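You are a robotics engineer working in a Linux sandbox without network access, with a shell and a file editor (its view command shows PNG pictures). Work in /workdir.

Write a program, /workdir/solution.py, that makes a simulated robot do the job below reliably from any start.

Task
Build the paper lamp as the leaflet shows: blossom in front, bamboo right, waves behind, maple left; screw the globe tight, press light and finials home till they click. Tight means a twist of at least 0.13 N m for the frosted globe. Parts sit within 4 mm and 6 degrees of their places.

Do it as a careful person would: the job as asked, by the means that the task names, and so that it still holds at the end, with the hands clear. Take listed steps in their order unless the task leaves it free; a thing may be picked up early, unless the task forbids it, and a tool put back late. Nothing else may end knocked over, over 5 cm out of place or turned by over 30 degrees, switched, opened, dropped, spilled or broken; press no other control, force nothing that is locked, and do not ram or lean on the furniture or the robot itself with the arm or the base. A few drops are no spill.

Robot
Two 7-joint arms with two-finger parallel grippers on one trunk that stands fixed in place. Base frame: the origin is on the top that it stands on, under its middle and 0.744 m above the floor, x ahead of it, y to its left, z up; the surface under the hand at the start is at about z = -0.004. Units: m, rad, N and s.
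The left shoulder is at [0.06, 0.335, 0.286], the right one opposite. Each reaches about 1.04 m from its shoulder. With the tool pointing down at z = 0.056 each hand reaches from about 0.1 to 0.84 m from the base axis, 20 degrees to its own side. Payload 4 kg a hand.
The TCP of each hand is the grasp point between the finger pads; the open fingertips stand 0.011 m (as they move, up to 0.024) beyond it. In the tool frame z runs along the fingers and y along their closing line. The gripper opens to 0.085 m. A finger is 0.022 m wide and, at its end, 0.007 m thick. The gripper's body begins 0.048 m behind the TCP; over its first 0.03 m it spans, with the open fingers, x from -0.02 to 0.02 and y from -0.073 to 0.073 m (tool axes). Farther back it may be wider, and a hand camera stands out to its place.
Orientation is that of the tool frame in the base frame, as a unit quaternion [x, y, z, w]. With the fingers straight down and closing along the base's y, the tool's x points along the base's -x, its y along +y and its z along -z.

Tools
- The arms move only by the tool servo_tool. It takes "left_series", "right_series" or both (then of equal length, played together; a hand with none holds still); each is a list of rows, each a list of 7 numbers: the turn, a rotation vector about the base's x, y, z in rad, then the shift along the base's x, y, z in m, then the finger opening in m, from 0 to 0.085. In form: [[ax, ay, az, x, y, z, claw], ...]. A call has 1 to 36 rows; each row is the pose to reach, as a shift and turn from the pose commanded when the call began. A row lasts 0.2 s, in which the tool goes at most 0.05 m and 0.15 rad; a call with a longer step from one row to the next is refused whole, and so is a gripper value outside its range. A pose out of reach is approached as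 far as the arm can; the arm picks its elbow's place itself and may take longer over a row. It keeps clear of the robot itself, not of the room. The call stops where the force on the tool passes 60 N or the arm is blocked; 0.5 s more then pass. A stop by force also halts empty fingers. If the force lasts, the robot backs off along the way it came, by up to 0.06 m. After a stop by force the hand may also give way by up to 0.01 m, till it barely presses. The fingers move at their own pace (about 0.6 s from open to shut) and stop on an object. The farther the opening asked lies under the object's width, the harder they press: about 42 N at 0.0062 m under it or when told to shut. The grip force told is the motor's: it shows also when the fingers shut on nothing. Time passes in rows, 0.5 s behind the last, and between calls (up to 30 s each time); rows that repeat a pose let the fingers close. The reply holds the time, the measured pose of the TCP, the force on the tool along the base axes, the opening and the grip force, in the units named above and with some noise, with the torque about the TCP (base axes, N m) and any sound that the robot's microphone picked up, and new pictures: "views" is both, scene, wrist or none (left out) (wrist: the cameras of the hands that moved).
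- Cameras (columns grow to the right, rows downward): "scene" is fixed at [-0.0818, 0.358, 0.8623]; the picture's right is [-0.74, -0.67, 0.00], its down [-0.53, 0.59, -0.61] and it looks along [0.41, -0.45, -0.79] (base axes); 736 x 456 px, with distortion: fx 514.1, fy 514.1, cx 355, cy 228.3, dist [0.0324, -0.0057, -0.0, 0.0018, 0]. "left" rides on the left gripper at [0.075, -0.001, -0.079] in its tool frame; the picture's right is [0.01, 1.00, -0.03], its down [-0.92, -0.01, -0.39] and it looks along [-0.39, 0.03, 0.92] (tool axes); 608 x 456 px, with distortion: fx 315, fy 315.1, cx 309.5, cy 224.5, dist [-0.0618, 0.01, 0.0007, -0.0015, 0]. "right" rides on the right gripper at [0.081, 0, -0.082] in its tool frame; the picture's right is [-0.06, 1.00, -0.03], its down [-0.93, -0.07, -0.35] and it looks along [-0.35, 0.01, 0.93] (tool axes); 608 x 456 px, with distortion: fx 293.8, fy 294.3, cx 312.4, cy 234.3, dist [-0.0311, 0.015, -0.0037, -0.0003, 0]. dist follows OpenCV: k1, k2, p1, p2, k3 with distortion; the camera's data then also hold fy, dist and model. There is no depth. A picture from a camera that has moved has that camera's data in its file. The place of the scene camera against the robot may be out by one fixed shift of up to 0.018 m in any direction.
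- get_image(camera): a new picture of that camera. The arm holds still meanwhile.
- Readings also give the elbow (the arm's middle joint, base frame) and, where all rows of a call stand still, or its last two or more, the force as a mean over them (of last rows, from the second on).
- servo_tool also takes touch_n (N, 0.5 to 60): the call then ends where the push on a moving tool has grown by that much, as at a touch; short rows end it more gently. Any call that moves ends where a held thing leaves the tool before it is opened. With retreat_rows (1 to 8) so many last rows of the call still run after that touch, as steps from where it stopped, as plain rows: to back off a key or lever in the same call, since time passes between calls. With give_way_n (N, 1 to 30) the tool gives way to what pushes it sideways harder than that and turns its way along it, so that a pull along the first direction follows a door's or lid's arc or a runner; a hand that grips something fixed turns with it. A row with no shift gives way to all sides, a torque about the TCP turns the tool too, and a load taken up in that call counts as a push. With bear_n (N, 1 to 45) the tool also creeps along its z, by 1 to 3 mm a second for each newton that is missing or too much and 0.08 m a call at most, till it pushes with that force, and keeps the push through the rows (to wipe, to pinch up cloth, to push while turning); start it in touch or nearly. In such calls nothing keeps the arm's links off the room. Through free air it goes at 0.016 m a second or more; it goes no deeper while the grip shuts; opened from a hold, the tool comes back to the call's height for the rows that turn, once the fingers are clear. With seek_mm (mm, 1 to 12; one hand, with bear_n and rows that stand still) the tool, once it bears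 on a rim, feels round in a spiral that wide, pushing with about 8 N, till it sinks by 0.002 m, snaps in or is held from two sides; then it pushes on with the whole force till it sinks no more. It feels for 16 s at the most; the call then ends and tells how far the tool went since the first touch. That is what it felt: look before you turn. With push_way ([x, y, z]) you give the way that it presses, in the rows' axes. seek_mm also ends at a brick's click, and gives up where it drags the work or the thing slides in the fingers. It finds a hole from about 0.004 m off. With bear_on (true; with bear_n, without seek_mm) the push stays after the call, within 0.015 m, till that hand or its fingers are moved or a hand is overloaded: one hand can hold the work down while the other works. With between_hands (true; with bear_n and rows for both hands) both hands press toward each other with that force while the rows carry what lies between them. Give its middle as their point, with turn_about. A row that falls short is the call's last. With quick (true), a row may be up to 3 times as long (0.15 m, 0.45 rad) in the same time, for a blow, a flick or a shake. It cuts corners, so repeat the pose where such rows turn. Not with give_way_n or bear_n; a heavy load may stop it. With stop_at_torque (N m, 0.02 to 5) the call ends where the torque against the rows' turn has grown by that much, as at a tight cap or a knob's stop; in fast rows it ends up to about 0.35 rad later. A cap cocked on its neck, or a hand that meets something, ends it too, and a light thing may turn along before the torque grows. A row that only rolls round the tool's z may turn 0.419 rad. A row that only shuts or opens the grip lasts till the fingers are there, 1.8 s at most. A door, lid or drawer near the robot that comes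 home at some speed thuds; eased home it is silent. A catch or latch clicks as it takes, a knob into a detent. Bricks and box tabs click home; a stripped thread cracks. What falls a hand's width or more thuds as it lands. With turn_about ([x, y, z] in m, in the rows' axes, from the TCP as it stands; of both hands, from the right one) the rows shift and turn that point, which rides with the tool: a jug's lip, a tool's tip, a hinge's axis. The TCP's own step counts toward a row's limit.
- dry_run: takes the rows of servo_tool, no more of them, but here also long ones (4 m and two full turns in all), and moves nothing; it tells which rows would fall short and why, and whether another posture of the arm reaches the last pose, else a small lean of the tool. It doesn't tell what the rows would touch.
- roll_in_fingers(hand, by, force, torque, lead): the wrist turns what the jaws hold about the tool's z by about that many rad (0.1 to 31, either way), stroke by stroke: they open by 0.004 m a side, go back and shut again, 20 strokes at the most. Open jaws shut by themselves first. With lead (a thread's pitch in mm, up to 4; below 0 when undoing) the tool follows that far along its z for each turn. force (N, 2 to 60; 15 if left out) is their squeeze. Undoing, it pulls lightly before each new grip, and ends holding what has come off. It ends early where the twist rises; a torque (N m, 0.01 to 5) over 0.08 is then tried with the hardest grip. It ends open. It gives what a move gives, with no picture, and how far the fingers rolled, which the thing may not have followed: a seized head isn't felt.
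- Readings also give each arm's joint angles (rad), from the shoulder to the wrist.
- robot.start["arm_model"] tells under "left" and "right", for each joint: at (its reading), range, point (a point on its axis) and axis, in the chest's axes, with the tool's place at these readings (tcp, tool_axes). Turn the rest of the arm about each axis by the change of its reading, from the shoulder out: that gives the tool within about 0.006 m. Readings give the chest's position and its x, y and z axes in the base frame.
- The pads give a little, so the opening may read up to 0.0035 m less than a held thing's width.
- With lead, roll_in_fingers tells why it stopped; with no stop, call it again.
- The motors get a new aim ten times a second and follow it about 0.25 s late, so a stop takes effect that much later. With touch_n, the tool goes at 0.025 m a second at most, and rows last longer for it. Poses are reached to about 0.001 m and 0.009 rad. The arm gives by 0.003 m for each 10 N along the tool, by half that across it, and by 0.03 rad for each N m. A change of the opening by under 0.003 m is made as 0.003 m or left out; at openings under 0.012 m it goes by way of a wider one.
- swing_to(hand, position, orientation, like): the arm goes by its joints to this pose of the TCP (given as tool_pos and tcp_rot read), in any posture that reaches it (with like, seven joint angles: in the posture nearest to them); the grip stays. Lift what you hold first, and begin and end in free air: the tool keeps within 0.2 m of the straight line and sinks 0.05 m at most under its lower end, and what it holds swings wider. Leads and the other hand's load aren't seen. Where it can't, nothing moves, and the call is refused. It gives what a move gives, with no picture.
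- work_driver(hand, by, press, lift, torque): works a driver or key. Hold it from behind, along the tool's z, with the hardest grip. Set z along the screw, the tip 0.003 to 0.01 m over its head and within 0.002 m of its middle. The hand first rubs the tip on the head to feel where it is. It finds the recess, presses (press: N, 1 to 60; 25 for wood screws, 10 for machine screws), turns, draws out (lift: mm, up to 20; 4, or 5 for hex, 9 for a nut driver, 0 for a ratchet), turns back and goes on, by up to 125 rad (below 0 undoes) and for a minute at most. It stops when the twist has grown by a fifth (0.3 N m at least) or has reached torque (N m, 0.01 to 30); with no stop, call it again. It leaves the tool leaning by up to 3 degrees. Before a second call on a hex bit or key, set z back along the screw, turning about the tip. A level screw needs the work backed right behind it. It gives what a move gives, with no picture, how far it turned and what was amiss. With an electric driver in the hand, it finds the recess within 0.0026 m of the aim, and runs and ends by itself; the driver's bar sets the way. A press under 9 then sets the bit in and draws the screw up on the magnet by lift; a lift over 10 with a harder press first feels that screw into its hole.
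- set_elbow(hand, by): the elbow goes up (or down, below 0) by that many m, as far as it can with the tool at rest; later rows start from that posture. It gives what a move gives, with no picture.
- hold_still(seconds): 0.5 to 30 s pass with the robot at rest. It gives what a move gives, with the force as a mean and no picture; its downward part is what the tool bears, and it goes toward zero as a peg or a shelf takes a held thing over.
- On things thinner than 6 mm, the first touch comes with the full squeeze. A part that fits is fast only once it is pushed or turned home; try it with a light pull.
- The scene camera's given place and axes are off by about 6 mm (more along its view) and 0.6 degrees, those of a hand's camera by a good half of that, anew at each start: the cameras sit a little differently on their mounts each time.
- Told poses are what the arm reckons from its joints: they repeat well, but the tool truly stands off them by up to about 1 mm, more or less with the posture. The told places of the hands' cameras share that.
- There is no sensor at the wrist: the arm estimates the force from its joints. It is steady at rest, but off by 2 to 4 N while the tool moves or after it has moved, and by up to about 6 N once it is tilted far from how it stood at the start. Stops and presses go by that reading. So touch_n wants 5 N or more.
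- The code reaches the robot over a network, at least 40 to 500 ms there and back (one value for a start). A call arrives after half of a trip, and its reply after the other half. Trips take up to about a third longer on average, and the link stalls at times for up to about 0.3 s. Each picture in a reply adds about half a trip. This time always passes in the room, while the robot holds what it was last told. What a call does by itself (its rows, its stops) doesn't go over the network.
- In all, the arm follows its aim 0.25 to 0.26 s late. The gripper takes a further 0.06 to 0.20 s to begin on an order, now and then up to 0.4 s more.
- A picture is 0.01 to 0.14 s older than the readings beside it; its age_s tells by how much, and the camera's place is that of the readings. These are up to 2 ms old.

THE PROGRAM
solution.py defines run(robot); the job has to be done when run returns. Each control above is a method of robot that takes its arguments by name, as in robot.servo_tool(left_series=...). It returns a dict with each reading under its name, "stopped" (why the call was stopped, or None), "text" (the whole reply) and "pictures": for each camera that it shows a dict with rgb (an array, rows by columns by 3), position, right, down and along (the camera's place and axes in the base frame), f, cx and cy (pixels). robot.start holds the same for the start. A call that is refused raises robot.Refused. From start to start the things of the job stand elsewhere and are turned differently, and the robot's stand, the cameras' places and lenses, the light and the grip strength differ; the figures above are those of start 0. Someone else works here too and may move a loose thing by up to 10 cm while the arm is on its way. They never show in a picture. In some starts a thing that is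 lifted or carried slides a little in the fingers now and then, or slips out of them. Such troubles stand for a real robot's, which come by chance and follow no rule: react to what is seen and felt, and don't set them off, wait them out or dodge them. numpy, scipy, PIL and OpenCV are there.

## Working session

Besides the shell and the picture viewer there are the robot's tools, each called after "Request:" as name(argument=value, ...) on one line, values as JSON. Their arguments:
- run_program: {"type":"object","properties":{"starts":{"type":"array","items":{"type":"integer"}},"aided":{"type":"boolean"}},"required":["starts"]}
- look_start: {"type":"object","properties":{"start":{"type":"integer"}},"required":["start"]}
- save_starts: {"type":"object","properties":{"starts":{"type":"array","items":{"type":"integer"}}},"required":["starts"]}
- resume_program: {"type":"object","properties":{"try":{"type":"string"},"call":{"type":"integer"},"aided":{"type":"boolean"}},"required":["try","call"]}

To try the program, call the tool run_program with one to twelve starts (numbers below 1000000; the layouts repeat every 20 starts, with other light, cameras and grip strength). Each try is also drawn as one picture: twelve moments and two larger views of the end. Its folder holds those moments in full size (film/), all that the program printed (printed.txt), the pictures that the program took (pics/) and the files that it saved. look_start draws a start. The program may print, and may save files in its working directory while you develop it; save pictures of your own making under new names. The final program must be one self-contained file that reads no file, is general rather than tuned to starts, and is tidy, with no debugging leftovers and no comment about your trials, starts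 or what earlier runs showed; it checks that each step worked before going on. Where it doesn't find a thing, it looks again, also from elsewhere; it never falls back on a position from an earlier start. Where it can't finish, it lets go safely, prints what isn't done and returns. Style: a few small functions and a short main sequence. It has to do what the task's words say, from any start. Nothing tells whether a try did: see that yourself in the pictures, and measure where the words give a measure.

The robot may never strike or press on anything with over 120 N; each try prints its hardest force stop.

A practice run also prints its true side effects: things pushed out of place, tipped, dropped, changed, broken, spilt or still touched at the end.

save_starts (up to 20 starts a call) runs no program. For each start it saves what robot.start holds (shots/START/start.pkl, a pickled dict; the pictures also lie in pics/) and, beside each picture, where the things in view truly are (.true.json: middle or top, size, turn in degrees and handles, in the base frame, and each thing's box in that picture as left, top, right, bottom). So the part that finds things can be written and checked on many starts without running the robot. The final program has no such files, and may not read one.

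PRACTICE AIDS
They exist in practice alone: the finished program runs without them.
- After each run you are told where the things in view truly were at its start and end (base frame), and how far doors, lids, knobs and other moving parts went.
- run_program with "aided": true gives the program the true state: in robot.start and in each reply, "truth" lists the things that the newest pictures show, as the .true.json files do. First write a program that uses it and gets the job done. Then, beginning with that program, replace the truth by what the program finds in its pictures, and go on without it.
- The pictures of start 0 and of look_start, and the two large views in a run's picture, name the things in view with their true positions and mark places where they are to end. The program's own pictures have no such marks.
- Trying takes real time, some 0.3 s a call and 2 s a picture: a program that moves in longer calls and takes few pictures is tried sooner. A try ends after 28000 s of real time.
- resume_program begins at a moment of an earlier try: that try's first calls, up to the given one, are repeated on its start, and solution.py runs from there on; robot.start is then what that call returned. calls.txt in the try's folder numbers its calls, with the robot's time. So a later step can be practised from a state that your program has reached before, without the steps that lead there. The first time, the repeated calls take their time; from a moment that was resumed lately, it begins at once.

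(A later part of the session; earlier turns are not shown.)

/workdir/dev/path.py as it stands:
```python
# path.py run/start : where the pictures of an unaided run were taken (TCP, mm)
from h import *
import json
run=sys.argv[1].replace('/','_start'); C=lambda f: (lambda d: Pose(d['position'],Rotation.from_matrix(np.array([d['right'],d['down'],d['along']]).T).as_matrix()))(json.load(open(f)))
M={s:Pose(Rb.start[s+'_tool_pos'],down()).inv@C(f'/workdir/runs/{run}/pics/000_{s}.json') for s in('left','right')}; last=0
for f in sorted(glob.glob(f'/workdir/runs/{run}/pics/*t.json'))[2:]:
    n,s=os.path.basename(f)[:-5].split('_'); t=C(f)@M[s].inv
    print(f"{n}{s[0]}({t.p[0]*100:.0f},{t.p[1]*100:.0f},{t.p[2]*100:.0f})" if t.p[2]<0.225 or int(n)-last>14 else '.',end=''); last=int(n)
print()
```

```bash
cd /workdir && cat dev/f_steps.py
```

```text
# ---------------------------------------------------------------- taking and putting

TIGHT = 0.13
# Each further try at putting a part aims off by so much (mm, in the tool's frame).
AIMS = [(0, 0, 0), (1.3, 0, 0), (0.3, 1.3, 0), (0.3, -1.3, 0), (-1.3, 0, 0)]


def held(arm):
    return arm.tool @ arm.load.pose


def carry(arm, pose, step=0.04, **options):
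    return arm.move(pose @ arm.load.pose.inv, step, **options)


def check_load(arm, views):
    shift = slide(arm.load, views)
    log("  load", arm.load.kind.name, shift * 1000, dbg_err(Part(arm.load.kind, held(arm))))  #dbg
    if length(shift) > 0.0018:
        arm.load.pose += shift


def confirm(bench, part, views):
    """The pose of a loose part in the views; where it is gone or lies differently, the step has to begin anew."""
    seen = bench.refit(part, views)
    newest = fit(seen, views[-1:], (0.002, 0.002, 0.001, 0, 0, 0.05), bench.others(part))
    if seen.score < 0.2 or newest.score < 0.11:
        if part.just_seen:
            return part.pose
        bench.loose.remove(part)
        raise Lost(f"the {part.kind.name} was not where it had been", part.kind, part.middle)
    if length(seen.pose.R[:, 2] - part.pose.R[:, 2]) > 0.4 or length((seen.middle - part.middle)[:2]) > 0.008:
        part.pose = seen.pose
        raise Mishap(f"the {part.kind.name} lies differently")
    return min(spins(seen.pose, part.kind.period or 0.01), key=lambda pose: np.abs(pose.R - part.pose.R).sum())


def risen(before, after):
    """How far the holder round a held post's foot has risen from one view to the other."""
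    def relief(view, points):
        tone, *around = np.log([view.colours(points + aside).sum(1) for aside in [0, *circle(0.004, 0, n=4)]])
        return tone - np.mean(around, 0)

    foot, heights = before.load[0].pose.p, np.arange(0, 0.027, 0.001)
    patch = ground(foot, (0.035, 0.035), 0.001, foot[2] + 0.018).reshape(-1, 3)
    patch = patch[np.all([view.shows(patch + aside) for view in (before, after) for aside in circle(0.006, 0, n=4)], 0)]
    if len(patch) < 100:
        return 0
    match = np.corrcoef([relief(before, patch)] + [relief(after, patch + UP * h) for h in heights])[0, 1:]
    log("  risen", match[::3], len(patch))  #dbg
    return heights[np.argmax(match - 10 * heights)]


def draw_out(bench, arm):
    """Lifts a post out of its holder; where the tray clings to it, it goes back down and comes up with a wiggle."""
    before, sway = arm.look(), vec(0, 0, 0.025, 0.0012, 0.0012)
    for wiggle in (0, 1, 1.5):
        arm.rows([(*(sway * wiggle * side), 0.0015 * i) for i, side in enumerate([1, 1, -1, -1] * 4 + [0, 0])])
        if risen(before, arm.look()) < 0.006:
            return
        log("RETRY tray clings")  #dbg
        arm.move(before.tool, 0.003, touch_n=8)
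    raise Lost("the post stuck in its holder", arm.load.kind, let_go(bench, arm).p)


def take(bench, part, way):
    """Grips a loose part as planned, checking on it on the way down, and lifts it."""
    arm, grip, part.pose = way.arm, way.grip, way.start
    stands = [part.pose @ grip.tool @ Pose((0, side, -0.12)) for side in (-0.05, 0.05)]
    ambiguous = part.kind.name == "finial" and not (part.upright and stands[0].R[2, 2] < -0.95)
    views = bench.look_round(arm, part.middle, 0.2, [(1.1, 0, 0), (3.1, 0, 0), (5.1, 0, 0)]) if ambiguous else []
    views += bench.look_from(arm, sorted(stands, key=lambda stand: length(stand.p - arm.tool.p)), OPEN)
    if len(views) < 2:
        views += bench.look_from(arm, [part.pose @ grip.tool], OPEN)
    confirm(bench, part, views)
    tool = part.pose @ grip.tool
    bench.travel(arm, arm.above(tool, tool.p[2] + 0.04), grip.width + SLACK)
    part.pose = confirm(bench, part, views + [arm.look()])
    tool = part.pose @ grip.tool
    arm.move(arm.above(tool, tool.p[2] + 0.035))
    bench.loose.remove(part)
    if arm.move(tool + UP * -0.006 * (part.kind.name == "flat slat"), 0.004, touch_n=8):
        if arm.tool.p[2] > tool.p[2] + 0.005:
            raise Lost(f"the fingers met something beside the {part.kind.name}", part.kind, part.middle)
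        arm.move(arm.tool + UP * 0.002)
    seat = arm.tool.inv(tool.p) * (1, 0, 1)
    # A post's first grip may wedge it in its holder; letting go once frees it.
    for opening in (0, grip.width + 0.006, 0) if part.kind.name == "post" else (0,):
        arm.fingers(opening)
    log("  grip", float(arm.width), (arm.tool.p - tool.p) * 1000, arm.force)  #dbg
    if abs(arm.width - grip.width) > 0.003:
        arm.look()  #dbg
        arm.fingers(grip.width + SLACK)
        raise Lost(f"the fingers missed the {part.kind.name}", part.kind, part.middle)
    arm.load, arm.source = Part(part.kind, grip.tool.inv + seat), part
    if part.kind.name == "post":
        draw_out(bench, arm)
    arm.move(arm.tool + UP * 0.025, 0.008)
    arm.rise(bench.clear_height(arm))


def let_go(bench, arm):
    """Opens the fingers and lifts the hand clear; gives the pose in which the part was left."""
    pose, arm.load = held(arm), None
    arm.fingers(arm.width + SLACK)
    arm.move(arm.tool + UP * 0.03, 0.01)
    arm.rise(bench.clear_height(arm))
    return pose


def set_down(bench, arm, pose):
    bench.travel(arm, pose @ arm.load.pose.inv + UP * 0.025)
    check_load(arm, [arm.look()])
    carry(arm, pose + UP * -0.015, 0.002, touch_n=6)
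    part = arm.source
    part.pose, part.just_seen = let_go(bench, arm), False
    part.pose += UP * max(0, bench.base.pose.p[2] - part.corners[:, 2].min())
    bench.loose.append(part)


def pick_up(bench, part, way):
    """Takes a part, and remembers a grip that failed or a find that proved false."""
    log("PLAN", part.kind.name, part.middle, way.cost, way.arm.side, way.grip.tool.R[:, 2], way.grip.cost, "->", way.end.p)  #dbg
    try:
        take(bench, part, way)
    except Mishap as mishap:
        bench.failed_at.append(way.start @ way.grip.tool)
        if isinstance(mishap, Lost):
            bench.distrust(part)
        raise


def fetch(bench, parts, goal):
    """Takes the handiest of the parts in a grip that suits the goal; gives the arm and the goal as that grip turns it."""
    way, part = min(((plan_next(bench, part, goal), part) for part in parts), key=lambda choice: choice[0].cost)
    for _ in range(5):
        if way.arm is None:
            break
        pick_up(bench, part, way)
        if np.allclose(way.end.p, goal.p):
            return way.arm, goal.inv @ way.end
        set_down(bench, way.arm, way.end)
        way = plan_next(bench, part, goal)
    bench.loose.remove(part)
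    bench.distrust(part)
    raise Lost(f"no hand can get at the {part.kind.name}", part.kind, part.middle)


def unblock_slats(bench):
    """Moves aside the slats that the lamp's posts would shut in, the worst first."""
    for slat in sorted(bench.spare("slat"), key=lambda slat: -plan_ahead(bench, slat)[0]):
        gain, way = plan_ahead(bench, slat)
        if gain < 15:
            return
        pick_up(bench, slat, way)
        set_down(bench, way.arm, way.end)


def stand_up(bench, flat):
    """Picks a slat off its face by one end, passes it to the other hand and stands it on a free spot."""
    kind, maps, meeting = bench.kinds["slat"], bench.heights(flat), vec(0.4, 0, 0.32)
    way = plan(bench, flat, spins(Pose(meeting), np.pi), maps, 0.3)
    if way.arm is None:
        raise Mishap("no hand can get at the fallen slat")
    giver, taker = sorted(bench.arms, key=lambda arm: arm is not way.arm)
    slant = turn(X * giver.sign * np.pi / 4)
    pick_up(bench, flat, way)
    bench.travel(giver, Pose(meeting, slant.T @ way.end.R) @ giver.load.pose.inv)
    slat = Part(kind, Pose(held(giver)(flat.kind.middle), slant) @ Pose(-kind.middle))
    grip = max((g for g in grips(kind) if g.tool.R[2, 2] < -0.999), key=lambda g: length(slat.pose(g.tool.p) - giver.tool.p))
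    tool, spots = slat.pose @ grip.tool, bench.free_spots(maps[1], kind.shape.size[0] / 2)
    _, slat.pose = best_hold(bench, taker, kind, resting(kind, spots), grip, maps)
    if slat.pose is None:
        raise Mishap("there is no room to stand the fallen slat")
    bench.parked = []
    taker.travel(tool @ Pose(UP * -0.1), meeting[2], 0.025)
    taker.move(tool, 0.01)
    taker.fingers(0)
    giver.load = None
    giver.fingers(giver.width + SLACK)
    giver.move(giver.tool @ Pose(UP * -0.1), 0.02)
    taker.load, taker.source = Part(kind, grip.tool.inv), slat
    set_down(bench, taker, slat.pose)


def sight(bench, arm, entry):
    """Brings the load to just over its entry (a pose on the base), with two looks at it and at the lamp."""
    tool = bench.base.pose @ entry @ arm.load.pose.inv + UP * 0.08
    views = bench.look_from(arm, [tool + -0.035 * unit(tool.R[:, 0] * (1, 1, 0))]) or bench.look_from(arm, [tool])
    bench.check_lamp(views)
    bench.travel(arm, bench.base.pose @ entry @ arm.load.pose.inv + UP * 0.022)
    views.append(arm.look())
    bench.check_lamp(views)
    check_load(arm, views)
    arm.clicked = False
    return views


def pin(bench, views, corner):
    """Where the foot of a post's pin is."""
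    post = bench.built["post", corner]
    part = Part(bench.kinds["pin"], post.pose @ Pose(bench.mm(0, 0, 152)))
    seen = fit(part, views, (0.002, 0.002, 0.0005, 0, 0, 0), bench.others(post), (8, 4, 2, 1.5))
    log("  pin", corner, seen.score, (seen.pose.p - part.pose.p) * 1000)  #dbg
    return (seen if seen.score > 0.28 else part).pose.p


def short_of(arm, goal):
    return held(arm).p[2] - goal.p[2]


def sink(arm, goal, depth):
    """Lowers the load into a fit that is so deep; where it lands on the rim, it is lifted and tried along a spiral."""
    rim = depth
    carry(arm, goal + UP * (rim + 0.008), 0.01)
    for i in range(16):
        aim = goal + turn(UP * 2.4 * i) @ X * 0.00075 * np.sqrt(i + (i > 0))
        if i:
            arm.play([arm.tool + UP * 0.003] + [(aim + UP * (rim + 0.004)) @ arm.load.pose.inv] * 2)
        carry(arm, aim + UP * (rim - 0.007), 0.002, touch_n=6)
        rim = max(rim, short_of(arm, goal))
        log("  sink", i, (aim.p - goal.p)[:2] * 1000, (held(arm).p - goal.p - UP * depth) * 1000)  #dbg
        if short_of(arm, goal) < rim - 0.0035:
            return
    raise Mishap(f"the {arm.load.kind.name} did not go in")


def lower(arm, goal, leeway):
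    """Straight down till the load bears, which it should within a leeway of the goal."""
    arm.move(arm.tool + UP * (-short_of(arm, goal) - 0.008), 0.004, touch_n=10)
    log("  lower", (held(arm).p - goal.p) * 1000)  #dbg
    if not -0.005 < short_of(arm, goal) < leeway:
        raise Mishap(f"the {arm.load.kind.name} did not bear where it should")


def press_home(bench, part):
    """Where a part has not clicked in the grip, presses on its top with the shut fingers till it does."""
    arm, yaw = part.put_by
    for force in (36, 45, 45):
        if not arm.clicked:
            over = Pose(part.pose(2 * part.kind.middle) + UP * (fingertip(0) + 0.02), down(yaw))
            arm.fingers(0)
            bench.travel(arm, over)
            arm.move(over + UP * -0.025, 0.003, touch_n=8)
            arm.press(force)
            arm.rise(bench.clear_height(arm))
    if not arm.clicked:
        raise Stuck(f"the {part.kind.name} did not click home")


def put_light(bench, arm, place):
    sight(bench, arm, place + bench.mm(0, 0, 20))
    sink(arm, bench.base.pose @ place, 0.02 * bench.scale)
    lower(arm, bench.base.pose @ place, 0.017)
    arm.press(25)


def twist(arm, force):
    """Turns the load a little while pressing on it; gives the twist that it took, felt as the fingers let go."""
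    arm.fingers(0)
    arm.rows([(0, 0, -0.03 * max(0, i), 0, 0, 0) for i in range(-6, 5)], bear_n=force, push_way=[0, 0, -1])
    moment = arm.moment[2]
    arm.fingers(arm.width + SLACK)
    log("  twist", force, moment - arm.moment[2])  #dbg
    return moment - arm.moment[2]


def put_globe(bench, arm, place):
    sight(bench, arm, place + bench.mm(0, 0, 11))
    sink(arm, bench.base.pose @ place, 0.0115 * bench.scale)


def screw_tight(arm):
    """Screws the globe tight, with a margin; pressing keeps the light from turning along in its seat."""
    arm.call("roll_in_fingers", by=15, lead=1.5, torque=0.08)
    for margin in (0.11, 0.06, 0.03, 0.015):
        arm.call("roll_in_fingers", by=9, lead=1.5, torque=0.08)
        if any(twist(arm, force) > TIGHT + margin for force in (8, 22, 36)):
            return
    arm.load = None
    raise Stuck("the globe did not come tight")


def put_post(bench, arm, place):
    sight(bench, arm, place + bench.mm(0, 0, 20))
    sink(arm, bench.base.pose @ place, 0.02 * bench.scale)
    lower(arm, bench.base.pose @ place, 0.006)


def put_board(bench, arm, place):
    """Slides a slat or panel down its grooves; one corner goes in first, which gives the other more room."""
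    top = bench.mm(162)[0] - place.p[2]
    views = sight(bench, arm, place + UP * (top + 0.005))
    goal = bench.base.pose @ place
    ends = goal([bench.mm(x, 0, 0) + UP * top for x in (-50, 50)])
    near, far = sorted(ends, key=lambda end: length(end - views[-1].camera.p))
    along = unit((near - far) * (1, 1, 0))
    half = arm.load.shape.size[0] / 2
    corner = Pose(near - along * (0.05 * bench.scale - half))
    tilted = corner @ Pose(R=turn(np.cross(UP, along) * 0.09)) @ Pose(-along * half, goal.R)
    level = corner @ Pose(-along * half, goal.R)
    carry(arm, tilted + (UP * 0.004 - along * 0.0013), 0.01)
    path = [tilted + (UP * -0.005 - along * 0.0013), tilted + (UP * -0.005 + along * 0.0021),
            level + (UP * -0.005 + along * 0.0021), level + UP * -0.006, level + UP * -0.02]
    tools = [arm.tool] + [pose @ arm.load.pose.inv for pose in path]
    stopped = arm.play([pose for a, b in zip(tools, tools[1:]) for pose in line(a, b, 0.0015)], touch_n=7)
    log("  board", stopped, (held(arm).p - level.p) * 1000)  #dbg
    if stopped:
        raise Mishap(f"the {arm.load.kind.name} caught on a post")
    depth = min(top + 0.002, arm.tool.p[2] - held(arm).p[2] + 0.076 - 0.02 * bench.scale)
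    carry(arm, level + UP * -depth, 0.005, touch_n=12)
    log("  board", depth, (held(arm).p - level.p) * 1000)  #dbg
    if arm.load.kind.name == "panel":
        lower(arm, goal, 0.007)


def put_frame(bench, arm, place):
    views = sight(bench, arm, place + bench.mm(0, 0, 20))
    pins = bench.base.pose.inv([pin(bench, views[:1], i) for i in range(4)])
    yaw = np.mean([a * p[1] - b * p[0] for (a, b), p in zip(CORNERS, pins)]) / (0.1 * bench.scale)
    goal = bench.base.pose @ Pose(pins.mean(0), turn(UP * yaw) @ place.R)
    sink(arm, goal, 0.02 * bench.scale)
    lower(arm, goal, 0.009)


def put_finial(bench, arm, place):
    sight(bench, arm, place + bench.mm(0, 0, 12))
    sink(arm, bench.base.pose @ place, 0.0095 * bench.scale)
    lower(arm, bench.base.pose @ place, 0.0055)
    arm.press(25)


def leaflet():
    """The steps in their order: part, slot, place on the base (mm, and quarter turns), and how it is put there."""
    sides = {"blossom": (-50, 0, 1), "bamboo": (0, -50, 0), "waves": (50, 0, 1), "maple": (0, 50, 0)}
    yield "light", 0, (0, 0, 10, 0), put_light
    yield "globe", 0, (0, 0, 56, 0), put_globe
    yield from (("post", i, (50 * a, 50 * b, 10, 0), put_post) for i, (a, b) in enumerate(CORNERS))
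    for name, z in (("slat", 30), ("panel", 62)):
        yield from ((name, side, (x, y, z, quarters), put_board) for side, (x, y, quarters) in sides.items())
    yield "frame", 0, (0, 0, 163.3, 1), put_frame
    yield from (("finial", i, (50 * a, 50 * b, 171, 0), put_finial) for i, (a, b) in enumerate(CORNERS))


def panels_with(bench, picture):
    """The loose panel, if any, that gets this picture when all are matched to the pictures by their inks."""
    panels = bench.spare("panel")
    names = [name for name in INKS if ("panel", name) not in bench.built]

    def mismatch(order):
        return sum(min(wrap(INKS[name] - np.degrees(np.arctan2(*panel.ink[::-1])), 360)**2, 45**2)
                   for name, panel in zip(order, panels))

    order = min(itertools.permutations(names), key=mismatch)
    return [panel for name, panel in zip(order, panels) if name == picture]


def inspect(bench, arm, part):
    """Whether a look from aside shows the part in its place."""
    inward = (bench.base.pose.p - part.pose.p) @ arm.tool.R[:, 1]
    views = [arm.look()] + bench.look_from(arm, [arm.tool @ Pose(Y * np.copysign(0.08, inward))])
    bench.check_lamp(views)
    dbg_built(bench, views, part)  #dbg
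    return fit(part, views, (0.001, 0.001, 0.001, 0.002, 0.002, 0.002), bench.others(part), (3, 2)).score > 0.1


def build(bench, name, slot, where, put):
    kind, place = bench.kinds[name], Pose(bench.mm(*where[:3]), turn(UP * where[3] * np.pi / 2))
    if name == "slat" and bench.spare("flat slat") and not bench.spare("slat"):
        stand_up(bench, bench.spare("flat slat")[0])
    parts = panels_with(bench, slot) if name == "panel" else bench.spare(name)
    if not parts:
        raise Lost(f"the {name} was not found", kind, bench.base.pose.p)
    if (name, slot) == ("post", 0):
        unblock_slats(bench)
    arm, spin = fetch(bench, parts, bench.base.pose @ place + UP * (0.07 if name == "slat" else 0.004))
    aims = AIMS if put is put_board else AIMS[:2]
    for aim in aims:
        try:
            put(bench, arm, place @ Pose(R=spin.R) @ Pose(aim @ arm.load.pose.R * (0.001, 0.001, 0)))
            break
        except Mishap as trouble:
            log("RETRY", trouble)  #dbg
            if not arm.load or aim is aims[-1]:
                raise trouble
    if name == "globe":
        screw_tight(arm)
    let_go(bench, arm)
    part = bench.built[name, slot] = Part(kind, bench.base.pose @ place)
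    part.put_by = arm, yaw_and_lean(arm.tool.R)[0]
    if not inspect(bench, arm, part) and bench.search(kind, part.middle, SURE):
        del bench.built[name, slot]
        raise Mishap(f"the {name} did not stay in its place")


def put_back(bench):
    for arm in bench.arms:
        if arm.load:
            set_down(bench, arm, arm.source.pose)


def do_step(bench, step):
    """Does a step of the leaflet, beginning anew after each mishap."""
    trouble, bench.failed_at = None, []
    for _ in range(6):
        try:
            log("STEP", step[:2])  #dbg
            put_back(bench)
            if isinstance(trouble, Lost):
                bench.search(trouble.kind, trouble.point)
            if step[:2] not in bench.built:
                build(bench, *step)
            if step[0] in ("light", "finial"):
                press_home(bench, bench.built[step[:2]])
            return
        except Mishap as mishap:
            log("MISHAP", mishap)  #dbg
            dbg_slip(bench, mishap)  #dbg
            trouble = mishap
            bench.failed_at += [arm.tool for arm in bench.arms]
    raise trouble


def run(robot):
    bench, steps = Bench(robot), list(leaflet())
    try:
        dbg_resume(bench, steps)  #dbg
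        bench.survey()
        while steps:
            dbg_state(bench, steps)  #dbg
            do_step(bench, steps[0])
            steps.pop(0)
    except (Mishap, Stuck, robot.Refused) as trouble:
        print(f"Stopped: {trouble}. Not done:", ", ".join(f"{name} ({slot})" for name, slot, *_ in steps))
    for finish in (put_back, Bench.clear_hands):
        try:
            finish(bench)
        except (Mishap, robot.Refused) as trouble:
            print(f"While clearing up: {trouble}.")
```

```bash
cd /workdir && cd dev && python path.py 041/925; cd ..; cat runs/041_start925/printed.txt; tail -130 runs/041_start925/calls.txt | cut -c1-170; ls runs/041_start924/pics | tail -8
```

```text
................063l(45,20,20)065l(38,27,20)067l(41,23,6)071l(16,26,21)074l(24,10,21)076l(40,17,21)079l(32,34,21)081l(40,20,21)083l(43,11,21)086l(41,15,7).096l(46,-14,8)106l(46,-14,21)108l(44,-6,21)..118r(29,13,14)129r(32,10,12)138l(23,-4,16)140l(13,-4,16)143l(18,4,-1)153l(58,-14,13)..172r(41,-11,13).181r(33,-16,18)212r(29,-7,29)...226l(42,23,16)232l(43,23,12)234l(43,23,15).243l(29,-7,17)250l(29,-7,21)252l(29,1,21)..261l(49,0,16)267l(49,0,12)269l(49,0,15).278l(29,3,17)285l(29,3,21)287l(29,-5,21)..293l(38,1,16)300l(38,2,12)302l(38,2,15).308l(19,-7,17)315l(19,-7,21)317l(19,1,21)..324l(33,-2,16)330l(34,-2,12)332l(34,-2,15).338l(19,3,17)346l(19,3,21)348l(19,-5,21)..356r(30,-37,14)......381r(40,-42,14)......406r(27,-25,14)......435l(25,-40,7).447l(24,3,22)....465r(39,-36,19)......490r(47,-33,19)......516r(35,-24,19)..............561r(44,-22,20)......................................
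Stopped: no hand can get at the panel. Not done: panel (maple), frame (0), finial (0), finial (1), finial (2), finial (3)
482 1103.4 s get_image
483 1106.9 s servo_tool
484 1107.1 s get_image
485 1110.8 s servo_tool
486 1111.0 s get_image
487 1113.7 s servo_tool
488 1120.4 s servo_tool
489 1124.0 s servo_tool
490 1124.2 s get_image
491 1127.9 s servo_tool
492 1128.1 s get_image
493 1131.6 s servo_tool
494 1131.8 s get_image
495 1135.5 s servo_tool
496 1135.7 s get_image
497 1138.9 s servo_tool
498 1140.3 s servo_tool
499 1154.6 s swing_to
500 1156.2 s servo_tool
501 1161.8 s servo_tool
502 1162.0 s get_image
503 1163.5 s servo_tool
504 1166.3 s swing_to
505 1167.8 s servo_tool
506 1168.1 s get_image
507 1170.4 s servo_tool
508 1170.7 s get_image
509 1172.3 s servo_tool
510 1175.1 s servo_tool
511 1176.7 s servo_tool
512 1178.4 s servo_tool
513 1180.7 s servo_tool
514 1183.0 s servo_tool
515 1183.3 s get_image
516 1185.0 s servo_tool
517 1185.2 s get_image
518 1187.0 s servo_tool
519 1193.5 s servo_tool
520 1197.8 s servo_tool
521 1199.3 s servo_tool
522 1200.6 s servo_tool
523 1202.4 s servo_tool
524 1203.7 s servo_tool
525 1204.0 s get_image
526 1205.8 s servo_tool
527 1206.1 s get_image
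528 1208.8 s servo_tool
529 1209.0 s get_image
530 1210.9 s servo_tool
531 1211.1 s get_image
532 1215.0 s servo_tool
533 1215.2 s get_image
534 1217.1 s servo_tool
535 1217.3 s get_image
536 1223.8 s servo_tool
537 1224.0 s get_image
538 1225.8 s servo_tool
539 1226.1 s get_image
540 1228.8 s servo_tool
541 1229.0 s get_image
542 1232.7 s servo_tool
543 1232.9 s get_image
544 1236.4 s servo_tool
545 1236.7 s get_image
546 1240.3 s servo_tool
547 1240.6 s get_image
548 1248.8 s servo_tool
549 1249.0 s get_image
550 1252.7 s servo_tool
551 1253.0 s get_image
552 1256.5 s servo_tool
553 1256.8 s get_image
554 1260.5 s servo_tool
555 1260.7 s get_image
556 1263.5 s servo_tool
557 1270.2 s servo_tool
558 1273.8 s servo_tool
559 1274.0 s get_image
560 1277.7 s servo_tool
561 1277.9 s get_image
562 1281.4 s servo_tool
563 1281.6 s get_image
564 1285.3 s servo_tool
565 1285.5 s get_image
566 1288.5 s servo_tool
567 1294.7 s servo_tool
568 1297.2 s servo_tool
569 1297.4 s get_image
570 1301.0 s servo_tool
571 1301.3 s get_image
572 1304.7 s servo_tool
573 1305.0 s get_image
574 1308.7 s servo_tool
575 1308.9 s get_image
576 1311.4 s servo_tool
577 1318.2 s servo_tool
578 1321.7 s servo_tool
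579 1321.9 s get_image
580 1323.4 s servo_tool
581 1329.4 s swing_to
582 1331.0 s servo_tool
583 1331.2 s get_image
584 1334.7 s servo_tool
585 1334.9 s get_image
586 1338.6 s servo_tool
587 1338.8 s get_image
588 1341.7 s servo_tool
589 1343.1 s servo_tool
590 1357.6 s swing_to
591 1359.2 s servo_tool
592 1361.7 s servo_tool
593 1361.9 s get_image
594 1365.6 s servo_tool
595 1365.8 s get_image
596 1369.3 s servo_tool
597 1369.5 s get_image
598 1373.2 s servo_tool
599 1373.4 s get_image
600 1376.0 s servo_tool
601 1382.8 s servo_tool
602 1386.4 s servo_tool
603 1386.6 s get_image
604 1390.3 s servo_tool
605 1390.5 s get_image
606 1394.0 s servo_tool
607 1394.2 s get_image
608 1397.9 s servo_tool
609 1398.2 s get_image
610 1401.2 s servo_tool
611 1407.3 s servo_tool
682_right.json
682_right.png
684_right.json
684_right.png
692_right.json
692_right.png
694_right.json
694_right.png
```

```bash
cd /workdir && cat dev/e_bench.py
```

```text
# ---------------------------------------------------------------- what is where

INKS = {"blossom": -18, "bamboo": 125, "waves": -118, "maple": 13}
SURE, FOOT_PLATE = 0.3, 0.055


def cells(points):
    """Rows and columns of points in the maps of the bench."""
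    i, j = np.moveaxis((points[..., :2] / CELL + (100.5, 400.5)).astype(int), -1, 0)
    return i.clip(0, 500), j.clip(0, 800)


def footprint(corners):
    return cv2.convexHull(np.int32(np.transpose(cells(corners)[::-1])))


class Bench:
    """The arms, the loose parts and the lamp as far as it is built."""

    def __init__(self, robot):
        self.arms = [Arm(robot, "left"), Arm(robot, "right")]
        self.loose, self.built, self.holders, self.parked, self.failed_at, self.ghosts = [], {}, [], [], [], []
        self.base = self.scale = self.kinds = None
        self.grid = ground((0.3, 0), (0.5, 0.8), CELL, 0)
        self.grain = np.zeros((*self.grid.shape[:2], 2), np.float32)
        self.area = np.zeros(self.grid.shape[:2], np.uint8)

    def others(self, *parts):
        return [p for p in [self.base, *self.built.values(), *self.loose] if p not in parts]

    def spare(self, name):
        return [part for part in self.loose if part.kind.name == name]

    def mm(self, *v):
        return vec(*v) * self.scale / 1000

    def clear_height(self, arm):
        """The TCP's height at which the hand and its load pass over everything."""
        top = max([0.19] + [part.pose(2 * part.kind.middle)[2] for part in self.built.values()])
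        return top + 0.045 + (arm.load.kind.grip[2] if arm.load else 0)

    def park(self, arm):
        if arm not in self.parked:
            arm.travel(Pose((0.28, 0.56 * arm.sign, 0.38), down(1.5 * arm.sign)), 0.34)
            self.parked.append(arm)

    def clear_hands(self):
        for arm in self.arms:
            self.park(arm)

    def travel(self, arm, goal, opening=None):
        for other in self.arms:
            if other is not arm:
                self.park(other)
        self.parked = [other for other in self.parked if other is not arm]
        arm.travel(goal, self.clear_height(arm), opening)

    def look_round(self, arm, point, height, stands):
        """Views of a point from stands, each a bearing and an offset."""
        return self.look_from(arm, [arm.over(point, bearing, height, offset) for bearing, *offset in stands], OPEN)

    def find_base(self, arm):
        """Finds the lamp base and calibrates the arm's camera on it."""
        for bearing, y in ((0.7, 0.05), (2.5, -0.1), (4.5, 0.2)):
            views = self.look_round(arm, vec(0.3, y * arm.sign, 0), 0.4, [(bearing, 0, 0)])
            match, pose, scale = spot_base(views[0])
            if match < 0.6:
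                continue
            stands = [(0.8, 0.04, 0.12), (2.3, 0.04, -0.12), (3.9, 0.04, 0.12), (5.4, 0.04, -0.12)]
            views += self.look_round(arm, pose.p, 0.25, stands)
            told = arm.mount
            mount_from_pads(arm, views)
            pose, scale, quality = calibrate(arm, views, pose, scale)
            log("base", arm.side, match, pose.p, scale, quality)  #dbg
            if quality > 0.8:
                ring = pose(np.array(circle(0.033, 0.03)) * scale)
                arm.wood = np.median(hue(np.concatenate([view.colours(ring)[view.shows(ring)] for view in views])), 0)
                self.scale = self.scale or scale
                self.kinds = self.kinds or kit_kinds(scale)
                self.base = Part(self.kinds["base"], pose)
                return views
            arm.mount = told
        raise Mishap("the lamp base was not found")

    def find_near(self, kind, views, point, half):
        """The likeliest part of a kind round a point; far places count less, as do those that have misled before."""
        def prior(points):
            weight = 1 / (1 + (length((points - point)[..., :2]) / (min(half, 0.22) if kind.stuff == "white" else 0.4))**6)
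            return weight * 0.6**sum(length((points - ghost)[..., :2]) < 0.025 for ghost in self.ghosts)

        return find(kind, views, ground(point, (half, half), CELL, self.base.pose.p[2] + TRAY), self.others(), prior=prior)

    def side_of(self, arm):
        return self.base.pose.p + (0.04, 0.23 * arm.sign, 0)

    def survey(self):
        """Looks over both sides of the base and notes the parts there, and where the top is plain."""
        for arm in self.arms:
            arm.rise(0.38)
        for arm, names in zip(self.arms[::-1], (("panel", "slat"), ("post", "frame", "globe", "light", "finial"))):
            views = self.find_base(arm)
            views += self.look_round(arm, self.side_of(arm), 0.28, [(5.2, -0.02, 0), (3.1, -0.02, 0), (1.0, -0.02, 0)])
            for name in names:
                for _ in range(self.kinds[name].count):
                    self.notice(self.find_near(self.kinds[name], views, self.side_of(arm), 0.3), views)
            for view in views:
                self.note_grain(view)
        cv2.fillConvexPoly(self.area, footprint(np.concatenate([part.corners for part in self.others()])), 1)
        self.holders = [Part(self.kinds[f"{name} holder"], part.pose) for name in HOLDERS for part in self.spare(name)]
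        np.savez_compressed("maps.npz", grain=self.grain.astype(np.float16), area=self.area)  #dbg

    def notice(self, part, views, least=0.17):
        log("notice", part.kind.name, part.middle, part.upright, part.score, dbg_err(part))  #dbg
        if part.score > least:
            part.ink = ink(part, views, self.others())
            self.loose.append(part)
        return part.score > least

    def distrust(self, part):
        """Remembers the place of a find that may have been false."""
        if part.just_seen or part.score < SURE:
            self.ghosts.append(part.middle)

    def note_grain(self, view):
        """Adds up how sharp the edges are that a view shows on the top: rims, holders and foreign things."""
        clear = view.clear.copy()
        for part in self.others():
            for corners in part.shape.corners:
                view.paint(clear, part.pose(corners), 0)
        clear = cv2.erode(clear, np.ones((7, 7)))
        sharp = np.minimum(cv2.morphologyEx(np.log(view.image[..., 1]), cv2.MORPH_GRADIENT, np.ones((3, 3))), 0.6)
        self.grain += sample(np.dstack([sharp * clear, clear]), view.project(self.grid + UP * (self.base.pose.p[2] + 2 * TRAY)))

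    def heights(self, *left_out, added=()):
        """Maps of the heights that a hand must keep above, and of those that it had better keep above."""
        table = self.base.pose.p[2]
        hard = np.full(self.area.shape, table, np.float32)
        for arm in self.arms:
            hard[np.abs(self.grid - arm.shoulder)[..., :2].max(-1) < FOOT_PLATE] = 0.001
        parts = [*self.others(*left_out), *self.holders, *added]
        solids = [part.pose(corners) for part in parts for corners in part.shape.corners]
        for corners in sorted(solids, key=lambda c: c[:, 2].max()):
            cv2.fillConvexPoly(hard, footprint(corners), corners[:, 2].max())
        rough = self.grain[..., 0] > 0.22 * (self.grain[..., 1] + 0.1)
        abroad = cv2.distanceTransform(1 - self.area, cv2.DIST_L2, 5) * CELL
        soft = np.maximum(hard, table + np.maximum(0.02 * rough, np.clip(2.5 * (abroad - 0.05), 0, 0.27)))
        return hard, cv2.dilate(soft, np.ones((7, 7)))

    def free_spots(self, soft, room):
        """Places on the top with this much free room round them, the roomiest first."""
        free = cv2.distanceTransform(np.uint8(soft < self.base.pose.p[2] + 0.01), cv2.DIST_L2, 5) * CELL
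        spots = []
        while free.max() > room and len(spots) < 10:
            spots.append(self.grid[np.unravel_index(free.argmax(), free.shape)])
            free[length(self.grid - spots[-1]) < 0.05] = 0
        return [spot + UP * (self.base.pose.p[2] + TRAY) for spot in spots]

    def refit(self, part, views):
        """The part where the views show it: as before, or else close by."""
        others = self.others(part)
        floor = ground(part.middle, [0.005 + part.shape.size[0]] * 2, CELL, part.corners[:, 2].min())
        steps = self.base.pose.p[2] + vec(0, TRAY) - part.corners[:, 2].min()
        floors = () if part.kind.period else steps[np.abs(steps) > TRAY / 2]
        same = polish(settle(part, views, others), views, others, floors)
        near = find(part.kind, views, floor, others, floors)
        log("refit", part.kind.name, same.score, (same.middle - part.middle) * 1000, near.score, (near.middle - part.middle) * 1000, near.upright, dbg_err(same))  #dbg
        return near if near.score > 1.15 * same.score else same

    def fit_lamp(self, views, guess):
        """The base as the views show it, with all that is built on it, from a guess of its pose."""
        base, *built = (Part(p.kind, guess @ self.base.pose.inv @ p.pose) for p in (self.base, *self.built.values()))
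        base.pose, riders = guess, [part for part in built if part.kind.name in ("post", "panel", "frame", "finial")]
        return fit(base, views, (0.002, 0.002, 0.0001, 0, 0, 0.03), [base, *built, *self.loose], riders=riders)

    def check_lamp(self, views):
        """Corrects where the lamp is; where it fits badly, it may have been turned or pushed farther."""
        seen = self.fit_lamp(views, self.base.pose)
        if seen.score < (0.45 if len(self.built) < 4 else 0.12):
            moves = [(0, 0, 0, 0, 0, yaw) for yaw in np.arange(-0.7, 0.8, 0.1)]
            moves += [(*way, 0, 0, 0) for way in circle(0.007, 0, n=8)]
            rival = best_of([self.fit_lamp(views, self.base.pose.nudged(vec(*move))) for move in moves])
            log("  rival", seen.score, rival.score, (rival.pose.p - seen.pose.p) * 1000, rotvec(rival.pose.R @ seen.pose.R.T))  #dbg
            if rival.score > max(1.4 * seen.score, 0.25):
                seen = self.fit_lamp(views, rival.pose)
        log("  base", seen.score, (seen.pose.p - self.base.pose.p) * 1000, dbg_err(seen), np.degrees(rotvec(seen.pose.R)[2]))  #dbg
        if seen.score > 0.12:
            for part in self.built.values():
                part.pose = seen.pose @ self.base.pose.inv @ part.pose
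            self.base.pose = seen.pose

    def look_from(self, arm, poses, opening=None):
        """Views from those of the poses that the arm can take high enough up."""
        views = []
        for pose in (arm.above(pose, self.clear_height(arm)) for pose in poses):
            if arm.posture(pose) is not None:
                self.travel(arm, pose, opening)
                views.append(arm.look())
        return views

    def search(self, kind, near, least=0.17):
        """Whether one more part of a kind is found: near a point first, then over both sides of the base."""
        arms = sorted(self.arms, key=lambda arm: length(near - arm.shoulder))
        places = [(arms[0], near, 0.16)] + [(arm, self.side_of(arm), 0.3) for arm in arms]
        forms, found = [form for name, form in self.kinds.items() if name.split()[-1] in kind.name], []
        for arm, point, half in places:
            views = self.look_round(arm, point, half, [(bearing, 0, 0) for bearing in (0.8, 2.4, 3.9, 5.5)])
            found += [(self.find_near(form, views, point, half), views) for form in forms if views]
            if any(part.score > SURE for part, _ in found):
                break
        part, views = max(found, key=lambda f: f[0].score, default=(Part(kind, Pose(), 0), []))
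        part.just_seen = part.score > SURE
        return self.notice(part, views, least)


# ---------------------------------------------------------------- choosing a grip

SLACK = 0.012
MOST_LEAN = {"light": 0.3, "globe": 0.05, "post": 0.3, "slat": 0.15, "panel": 0.3, "frame": 0.3, "finial": 0.3}
Grip = collections.namedtuple("Grip", "tool width cost")
Plan = collections.namedtuple("Plan", "cost arm grip start end", defaults=[np.inf] + [None] * 4)


def grips(kind):
    """Tool poses in a part's frame: across it at many angles, and a round part also end to end."""
    offsets = {"slat": (0, -0.03, 0.03), "flat slat": (-0.03, 0.03)}.get(kind.name, (0,))
    for angle, depth, offset in itertools.product(np.arange(-150, 151, 7.5), kind.depths, offsets):
        tool = Pose(kind.grip + X * offset, down(0, Y * np.radians(angle))) @ Pose(UP * (depth - fingertip(kind.width)))
        for aside in (0, -0.008, 0.008) if kind.name == "finial" and abs(angle) == 90 else (0,):
            yield Grip(tool @ Pose(X * aside), kind.width, 400 * (kind.depths[0] - depth + abs(aside)) + 100 * abs(offset))
    if not kind.period:
        width = kind.shape.size[2]
        yield Grip(Pose(kind.middle, down(0, X * np.pi / 2)) @ Pose(UP * (0.007 - fingertip(width))), width, 6)


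def crowding(tool, width, maps, floor):
    """How badly the hand would fit in at this pose."""
    points = tool(hand_points(width + SLACK, width))
    at, z = cells(points), points[:, 2]
    hits, risk = np.sum(z < np.maximum(maps[0][at], floor)), np.maximum(maps[1][at] - z, 0)
    return np.cbrt(np.sum(risk > 0)) + (risk.max() / 0.03)**2 + (25 + hits) * (hits > 0)


def best_hold(bench, arm, kind, poses, grip, maps, most_lean=1.1):
    """The least cost of a grip on a part in any of these poses, and that pose."""
    options, height = [], bench.clear_height(arm) + kind.grip[2]
    for pose in poses:
        tool = pose @ grip.tool
        lean, roll = np.arccos(np.clip(-tool.R[2, 2], -1, 1)), abs(tool.R[2, 1])
        if lean < most_lean and roll < 0.35:
            floor = pose(np.concatenate(kind.shape.corners))[:, 2].min() + 0.0003
            alike = vec(*(tool.R[:, 1] @ old.R[:, 1] for old in bench.failed_at if length((old.p - tool.p)[:2]) < 0.02))
            awkward = 4 * lean + 8 * roll + 5 * np.sum(alike > 0.7) + 3 * np.sum(alike < -0.7)
            options.append((crowding(tool, grip.width, maps, floor) + awkward, pose, tool))
    for cost, pose, tool in sorted(options, key=lambda option: option[0]):
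        if cost < 150 and all(arm.posture(p, 0.08) is not None for p in (tool, arm.above(tool, height))):
            return cost, pose
    return np.inf, None


def cheapest(ways):
    return min(ways, key=lambda way: way.cost)


def spins(pose, step):
    return [pose @ Pose(R=turn(UP * yaw)) for yaw in np.arange(0, 6.28, step or np.pi / 12)]


def resting(kind, spots, tilt=0):
    return [pose @ kind.tipped(tilt) for spot in spots for pose in spins(Pose(spot), np.pi / 8)]


def plan(bench, part, targets, maps, most_lean=1.1, end_maps=None):
    """The cheapest way to carry a part to one of the target poses in one grip."""
    kind, pose, starts, best = part.kind, part.pose, [], Plan()
    if not kind.period and not part.upright:
        pose = pose @ Pose(R=turn(UP * np.arctan2(pose.R[2, 1], pose.R[2, 0])))
    for arm, grip in itertools.product(bench.arms, grips(kind)):
        if max(-target.R[2] @ grip.tool.R[:, 2] for target in targets) > np.cos(most_lean):
            cost, start = best_hold(bench, arm, kind, spins(pose, kind.period), grip, maps)
            starts.append(Plan(cost + grip.cost + 4 * length(part.middle - arm.shoulder), arm, grip, start))
    for way in sorted(starts, key=lambda way: way.cost):
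        if way.cost < best.cost:
            more, end = best_hold(bench, way.arm, kind, targets, way.grip, end_maps or maps, most_lean)
            if way.cost + more < best.cost:
                best = way._replace(cost=way.cost + more, end=end)
    return best


def plan_turn(bench, part, spots, maps):
    """The cheapest way to lay a lying part on one of the spots so that a hand can then stand it up."""
    kind, best = part.kind, Plan()
    slant = min(grips(kind), key=lambda grip: length(grip.tool.R[:, 2] - (0.7, 0, -0.7)) - 1e-3 * grip.cost)
    for spot, arm in itertools.product(spots, bench.arms):
        more, target = best_hold(bench, arm, kind, resting(kind, [spot], 90), slant, maps)
        if more + 25 < best.cost:
            way = plan(bench, part, spins(target, np.pi / 2), maps)
            best = cheapest([best, way._replace(cost=way.cost + more + 15)])
    return best


def plan_aside(bench, part, spots, maps, tilt=0, end_maps=None):
    """The cheapest way to carry a part to one of the spots and leave it there with a tilt."""
    way = plan(bench, part, resting(part.kind, spots, tilt), maps, end_maps=end_maps) if spots else Plan()
    return way._replace(cost=way.cost + (70 if tilt else 5))


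def plan_next(bench, part, goal):
    """The next carry: straight to the goal, or else to a free spot where the part can be gripped anew."""
    kind, maps = part.kind, bench.heights(part)
    ways = [plan(bench, part, spins(goal, kind.period), maps, MOST_LEAN[kind.name])]
    spots = bench.free_spots(maps[1], kind.shape.size[0] / 2)
    if ways[0].cost > 20:
        ways.append(plan_aside(bench, part, spots, maps))
    if cheapest(ways).cost > 35 and not part.upright:
        ways.append(plan_turn(bench, part, spots, maps))
    if cheapest(ways).cost > 80 and not part.upright:
        ways.append(plan_aside(bench, part, spots, maps, np.degrees(np.arccos(part.pose.R[2, 2]))))
    return cheapest(ways)


def plan_ahead(bench, slat):
    """What is gained by moving a slat aside before the lamp's posts stand in the way, and how to move it."""
    posts = [Part(bench.kinds["post"], bench.base.pose @ Pose(bench.mm(50 * a, 50 * b, 10))) for a, b in CORNERS]
    between = bench.heights(slat, added=posts)
    spots = bench.free_spots(between[1], slat.shape.size[0] / 2)
    later = plan_aside(bench, slat, spots, bench.heights(*bench.spare("slat"), *bench.spare("post"), added=posts))
    now = plan_aside(bench, slat, spots, bench.heights(slat), end_maps=between)
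    return min(later.cost, 150) - now.cost, now
```

```bash
cd /workdir && cmp solution.py bak/final_candidate2.py && echo same; ls runs/041_start925/pics | grep png | sed -n '/^50[0-9]/,/^54/p' | tr '\n' ' '; cat dev/mont.py; P=runs/041_start925/pics; python dev/mont.py 3 0.8 $P/506_right.png $P/508_right.png $P/515_right.png $P/517_right.png $P/525_right.png $P/527_right.png 2>&1 | tail -3
```

```text
same
500_right.png 508_right.png 510_right.png 512_right.png 514_right.png 516_right.png 524_right.png 526_right.png 528_right.png 530_right.png 532_right.png 534_right.png 536_right.png 538_right.png 542_left.png import sys,pickle,cv2,numpy as np
def load(f):
    if f.endswith('.pkl'): return pickle.load(open(f,'rb'))['pic']['rgb'][...,::-1].copy()
    return cv2.imread(f)
def mont(ims,cols,out,scale=1):
    h=max(i.shape[0] for i in ims); w=max(i.shape[1] for i in ims)
    ims=[cv2.copyMakeBorder(i,0,h-i.shape[0],0,w-i.shape[1],0) for i in ims]
    while len(ims)%cols: ims.append(np.zeros_like(ims[0]))
    m=np.vstack([np.hstack(ims[i:i+cols]) for i in range(0,len(ims),cols)])
    if scale!=1: m=cv2.resize(m,None,fx=scale,fy=scale,interpolation=cv2.INTER_CUBIC if scale>1 else cv2.INTER_AREA)
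    cv2.imwrite(out,m,[cv2.IMWRITE_JPEG_QUALITY,92])
if __name__=='__main__':
    cols=int(sys.argv[1]); scale=float(sys.argv[2]); fs=sys.argv[3:]
    ims=[load(f) for f in fs]
    if scale<0: ims=[i[::-1,::-1].copy() for i in ims]; scale=-scale
    for i,f in zip(ims,fs): cv2.putText(i,f.split('/')[-1],(3,14),0,0.5,(0,255,255),1)
    mont(ims,cols,'/workdir/v/m.jpg',scale)
    h=max(i.shape[0] for i in ims); w=max(i.shape[1] for i in ims)
          ^^^^^^^
AttributeError: 'NoneType' object has no attribute 'shape'
```

```bash
cd /workdir && P=runs/041_start925/pics; python dev/mont.py 3 -0.75 $P/514_right.png $P/516_right.png $P/524_right.png $P/526_right.png $P/528_right.png $P/530_right.png $P/561_right.png runs/041_start924/pics/692_right.png runs/041_start924/pics/694_right.png; sed -n 440,475p runs/041_start925/calls.txt | tr '\n' ';'
```

```text
440 1010.4 s get_image;441 1011.8 s servo_tool;442 1014.6 s servo_tool;443 1015.9 s servo_tool;444 1017.7 s servo_tool;445 1019.8 s servo_tool;446 1027.4 s servo_tool;447 1027.6 s get_image;448 1029.3 s servo_tool;449 1029.5 s get_image;450 1031.3 s servo_tool;451 1037.9 s servo_tool;452 1042.2 s servo_tool;453 1043.5 s servo_tool;454 1045.0 s servo_tool;455 1046.8 s servo_tool;456 1048.1 s servo_tool;457 1048.3 s get_image;458 1050.2 s servo_tool;459 1050.4 s get_image;460 1058.3 s servo_tool;461 1058.5 s get_image;462 1060.5 s servo_tool;463 1060.7 s get_image;464 1062.9 s servo_tool;465 1063.2 s get_image;466 1064.6 s servo_tool;467 1067.4 s servo_tool;468 1068.9 s servo_tool;469 1070.7 s servo_tool;470 1072.4 s servo_tool;471 1079.2 s servo_tool;472 1079.4 s get_image;473 1083.1 s servo_tool;474 1083.3 s get_image;475 1086.8 s servo_tool;
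```

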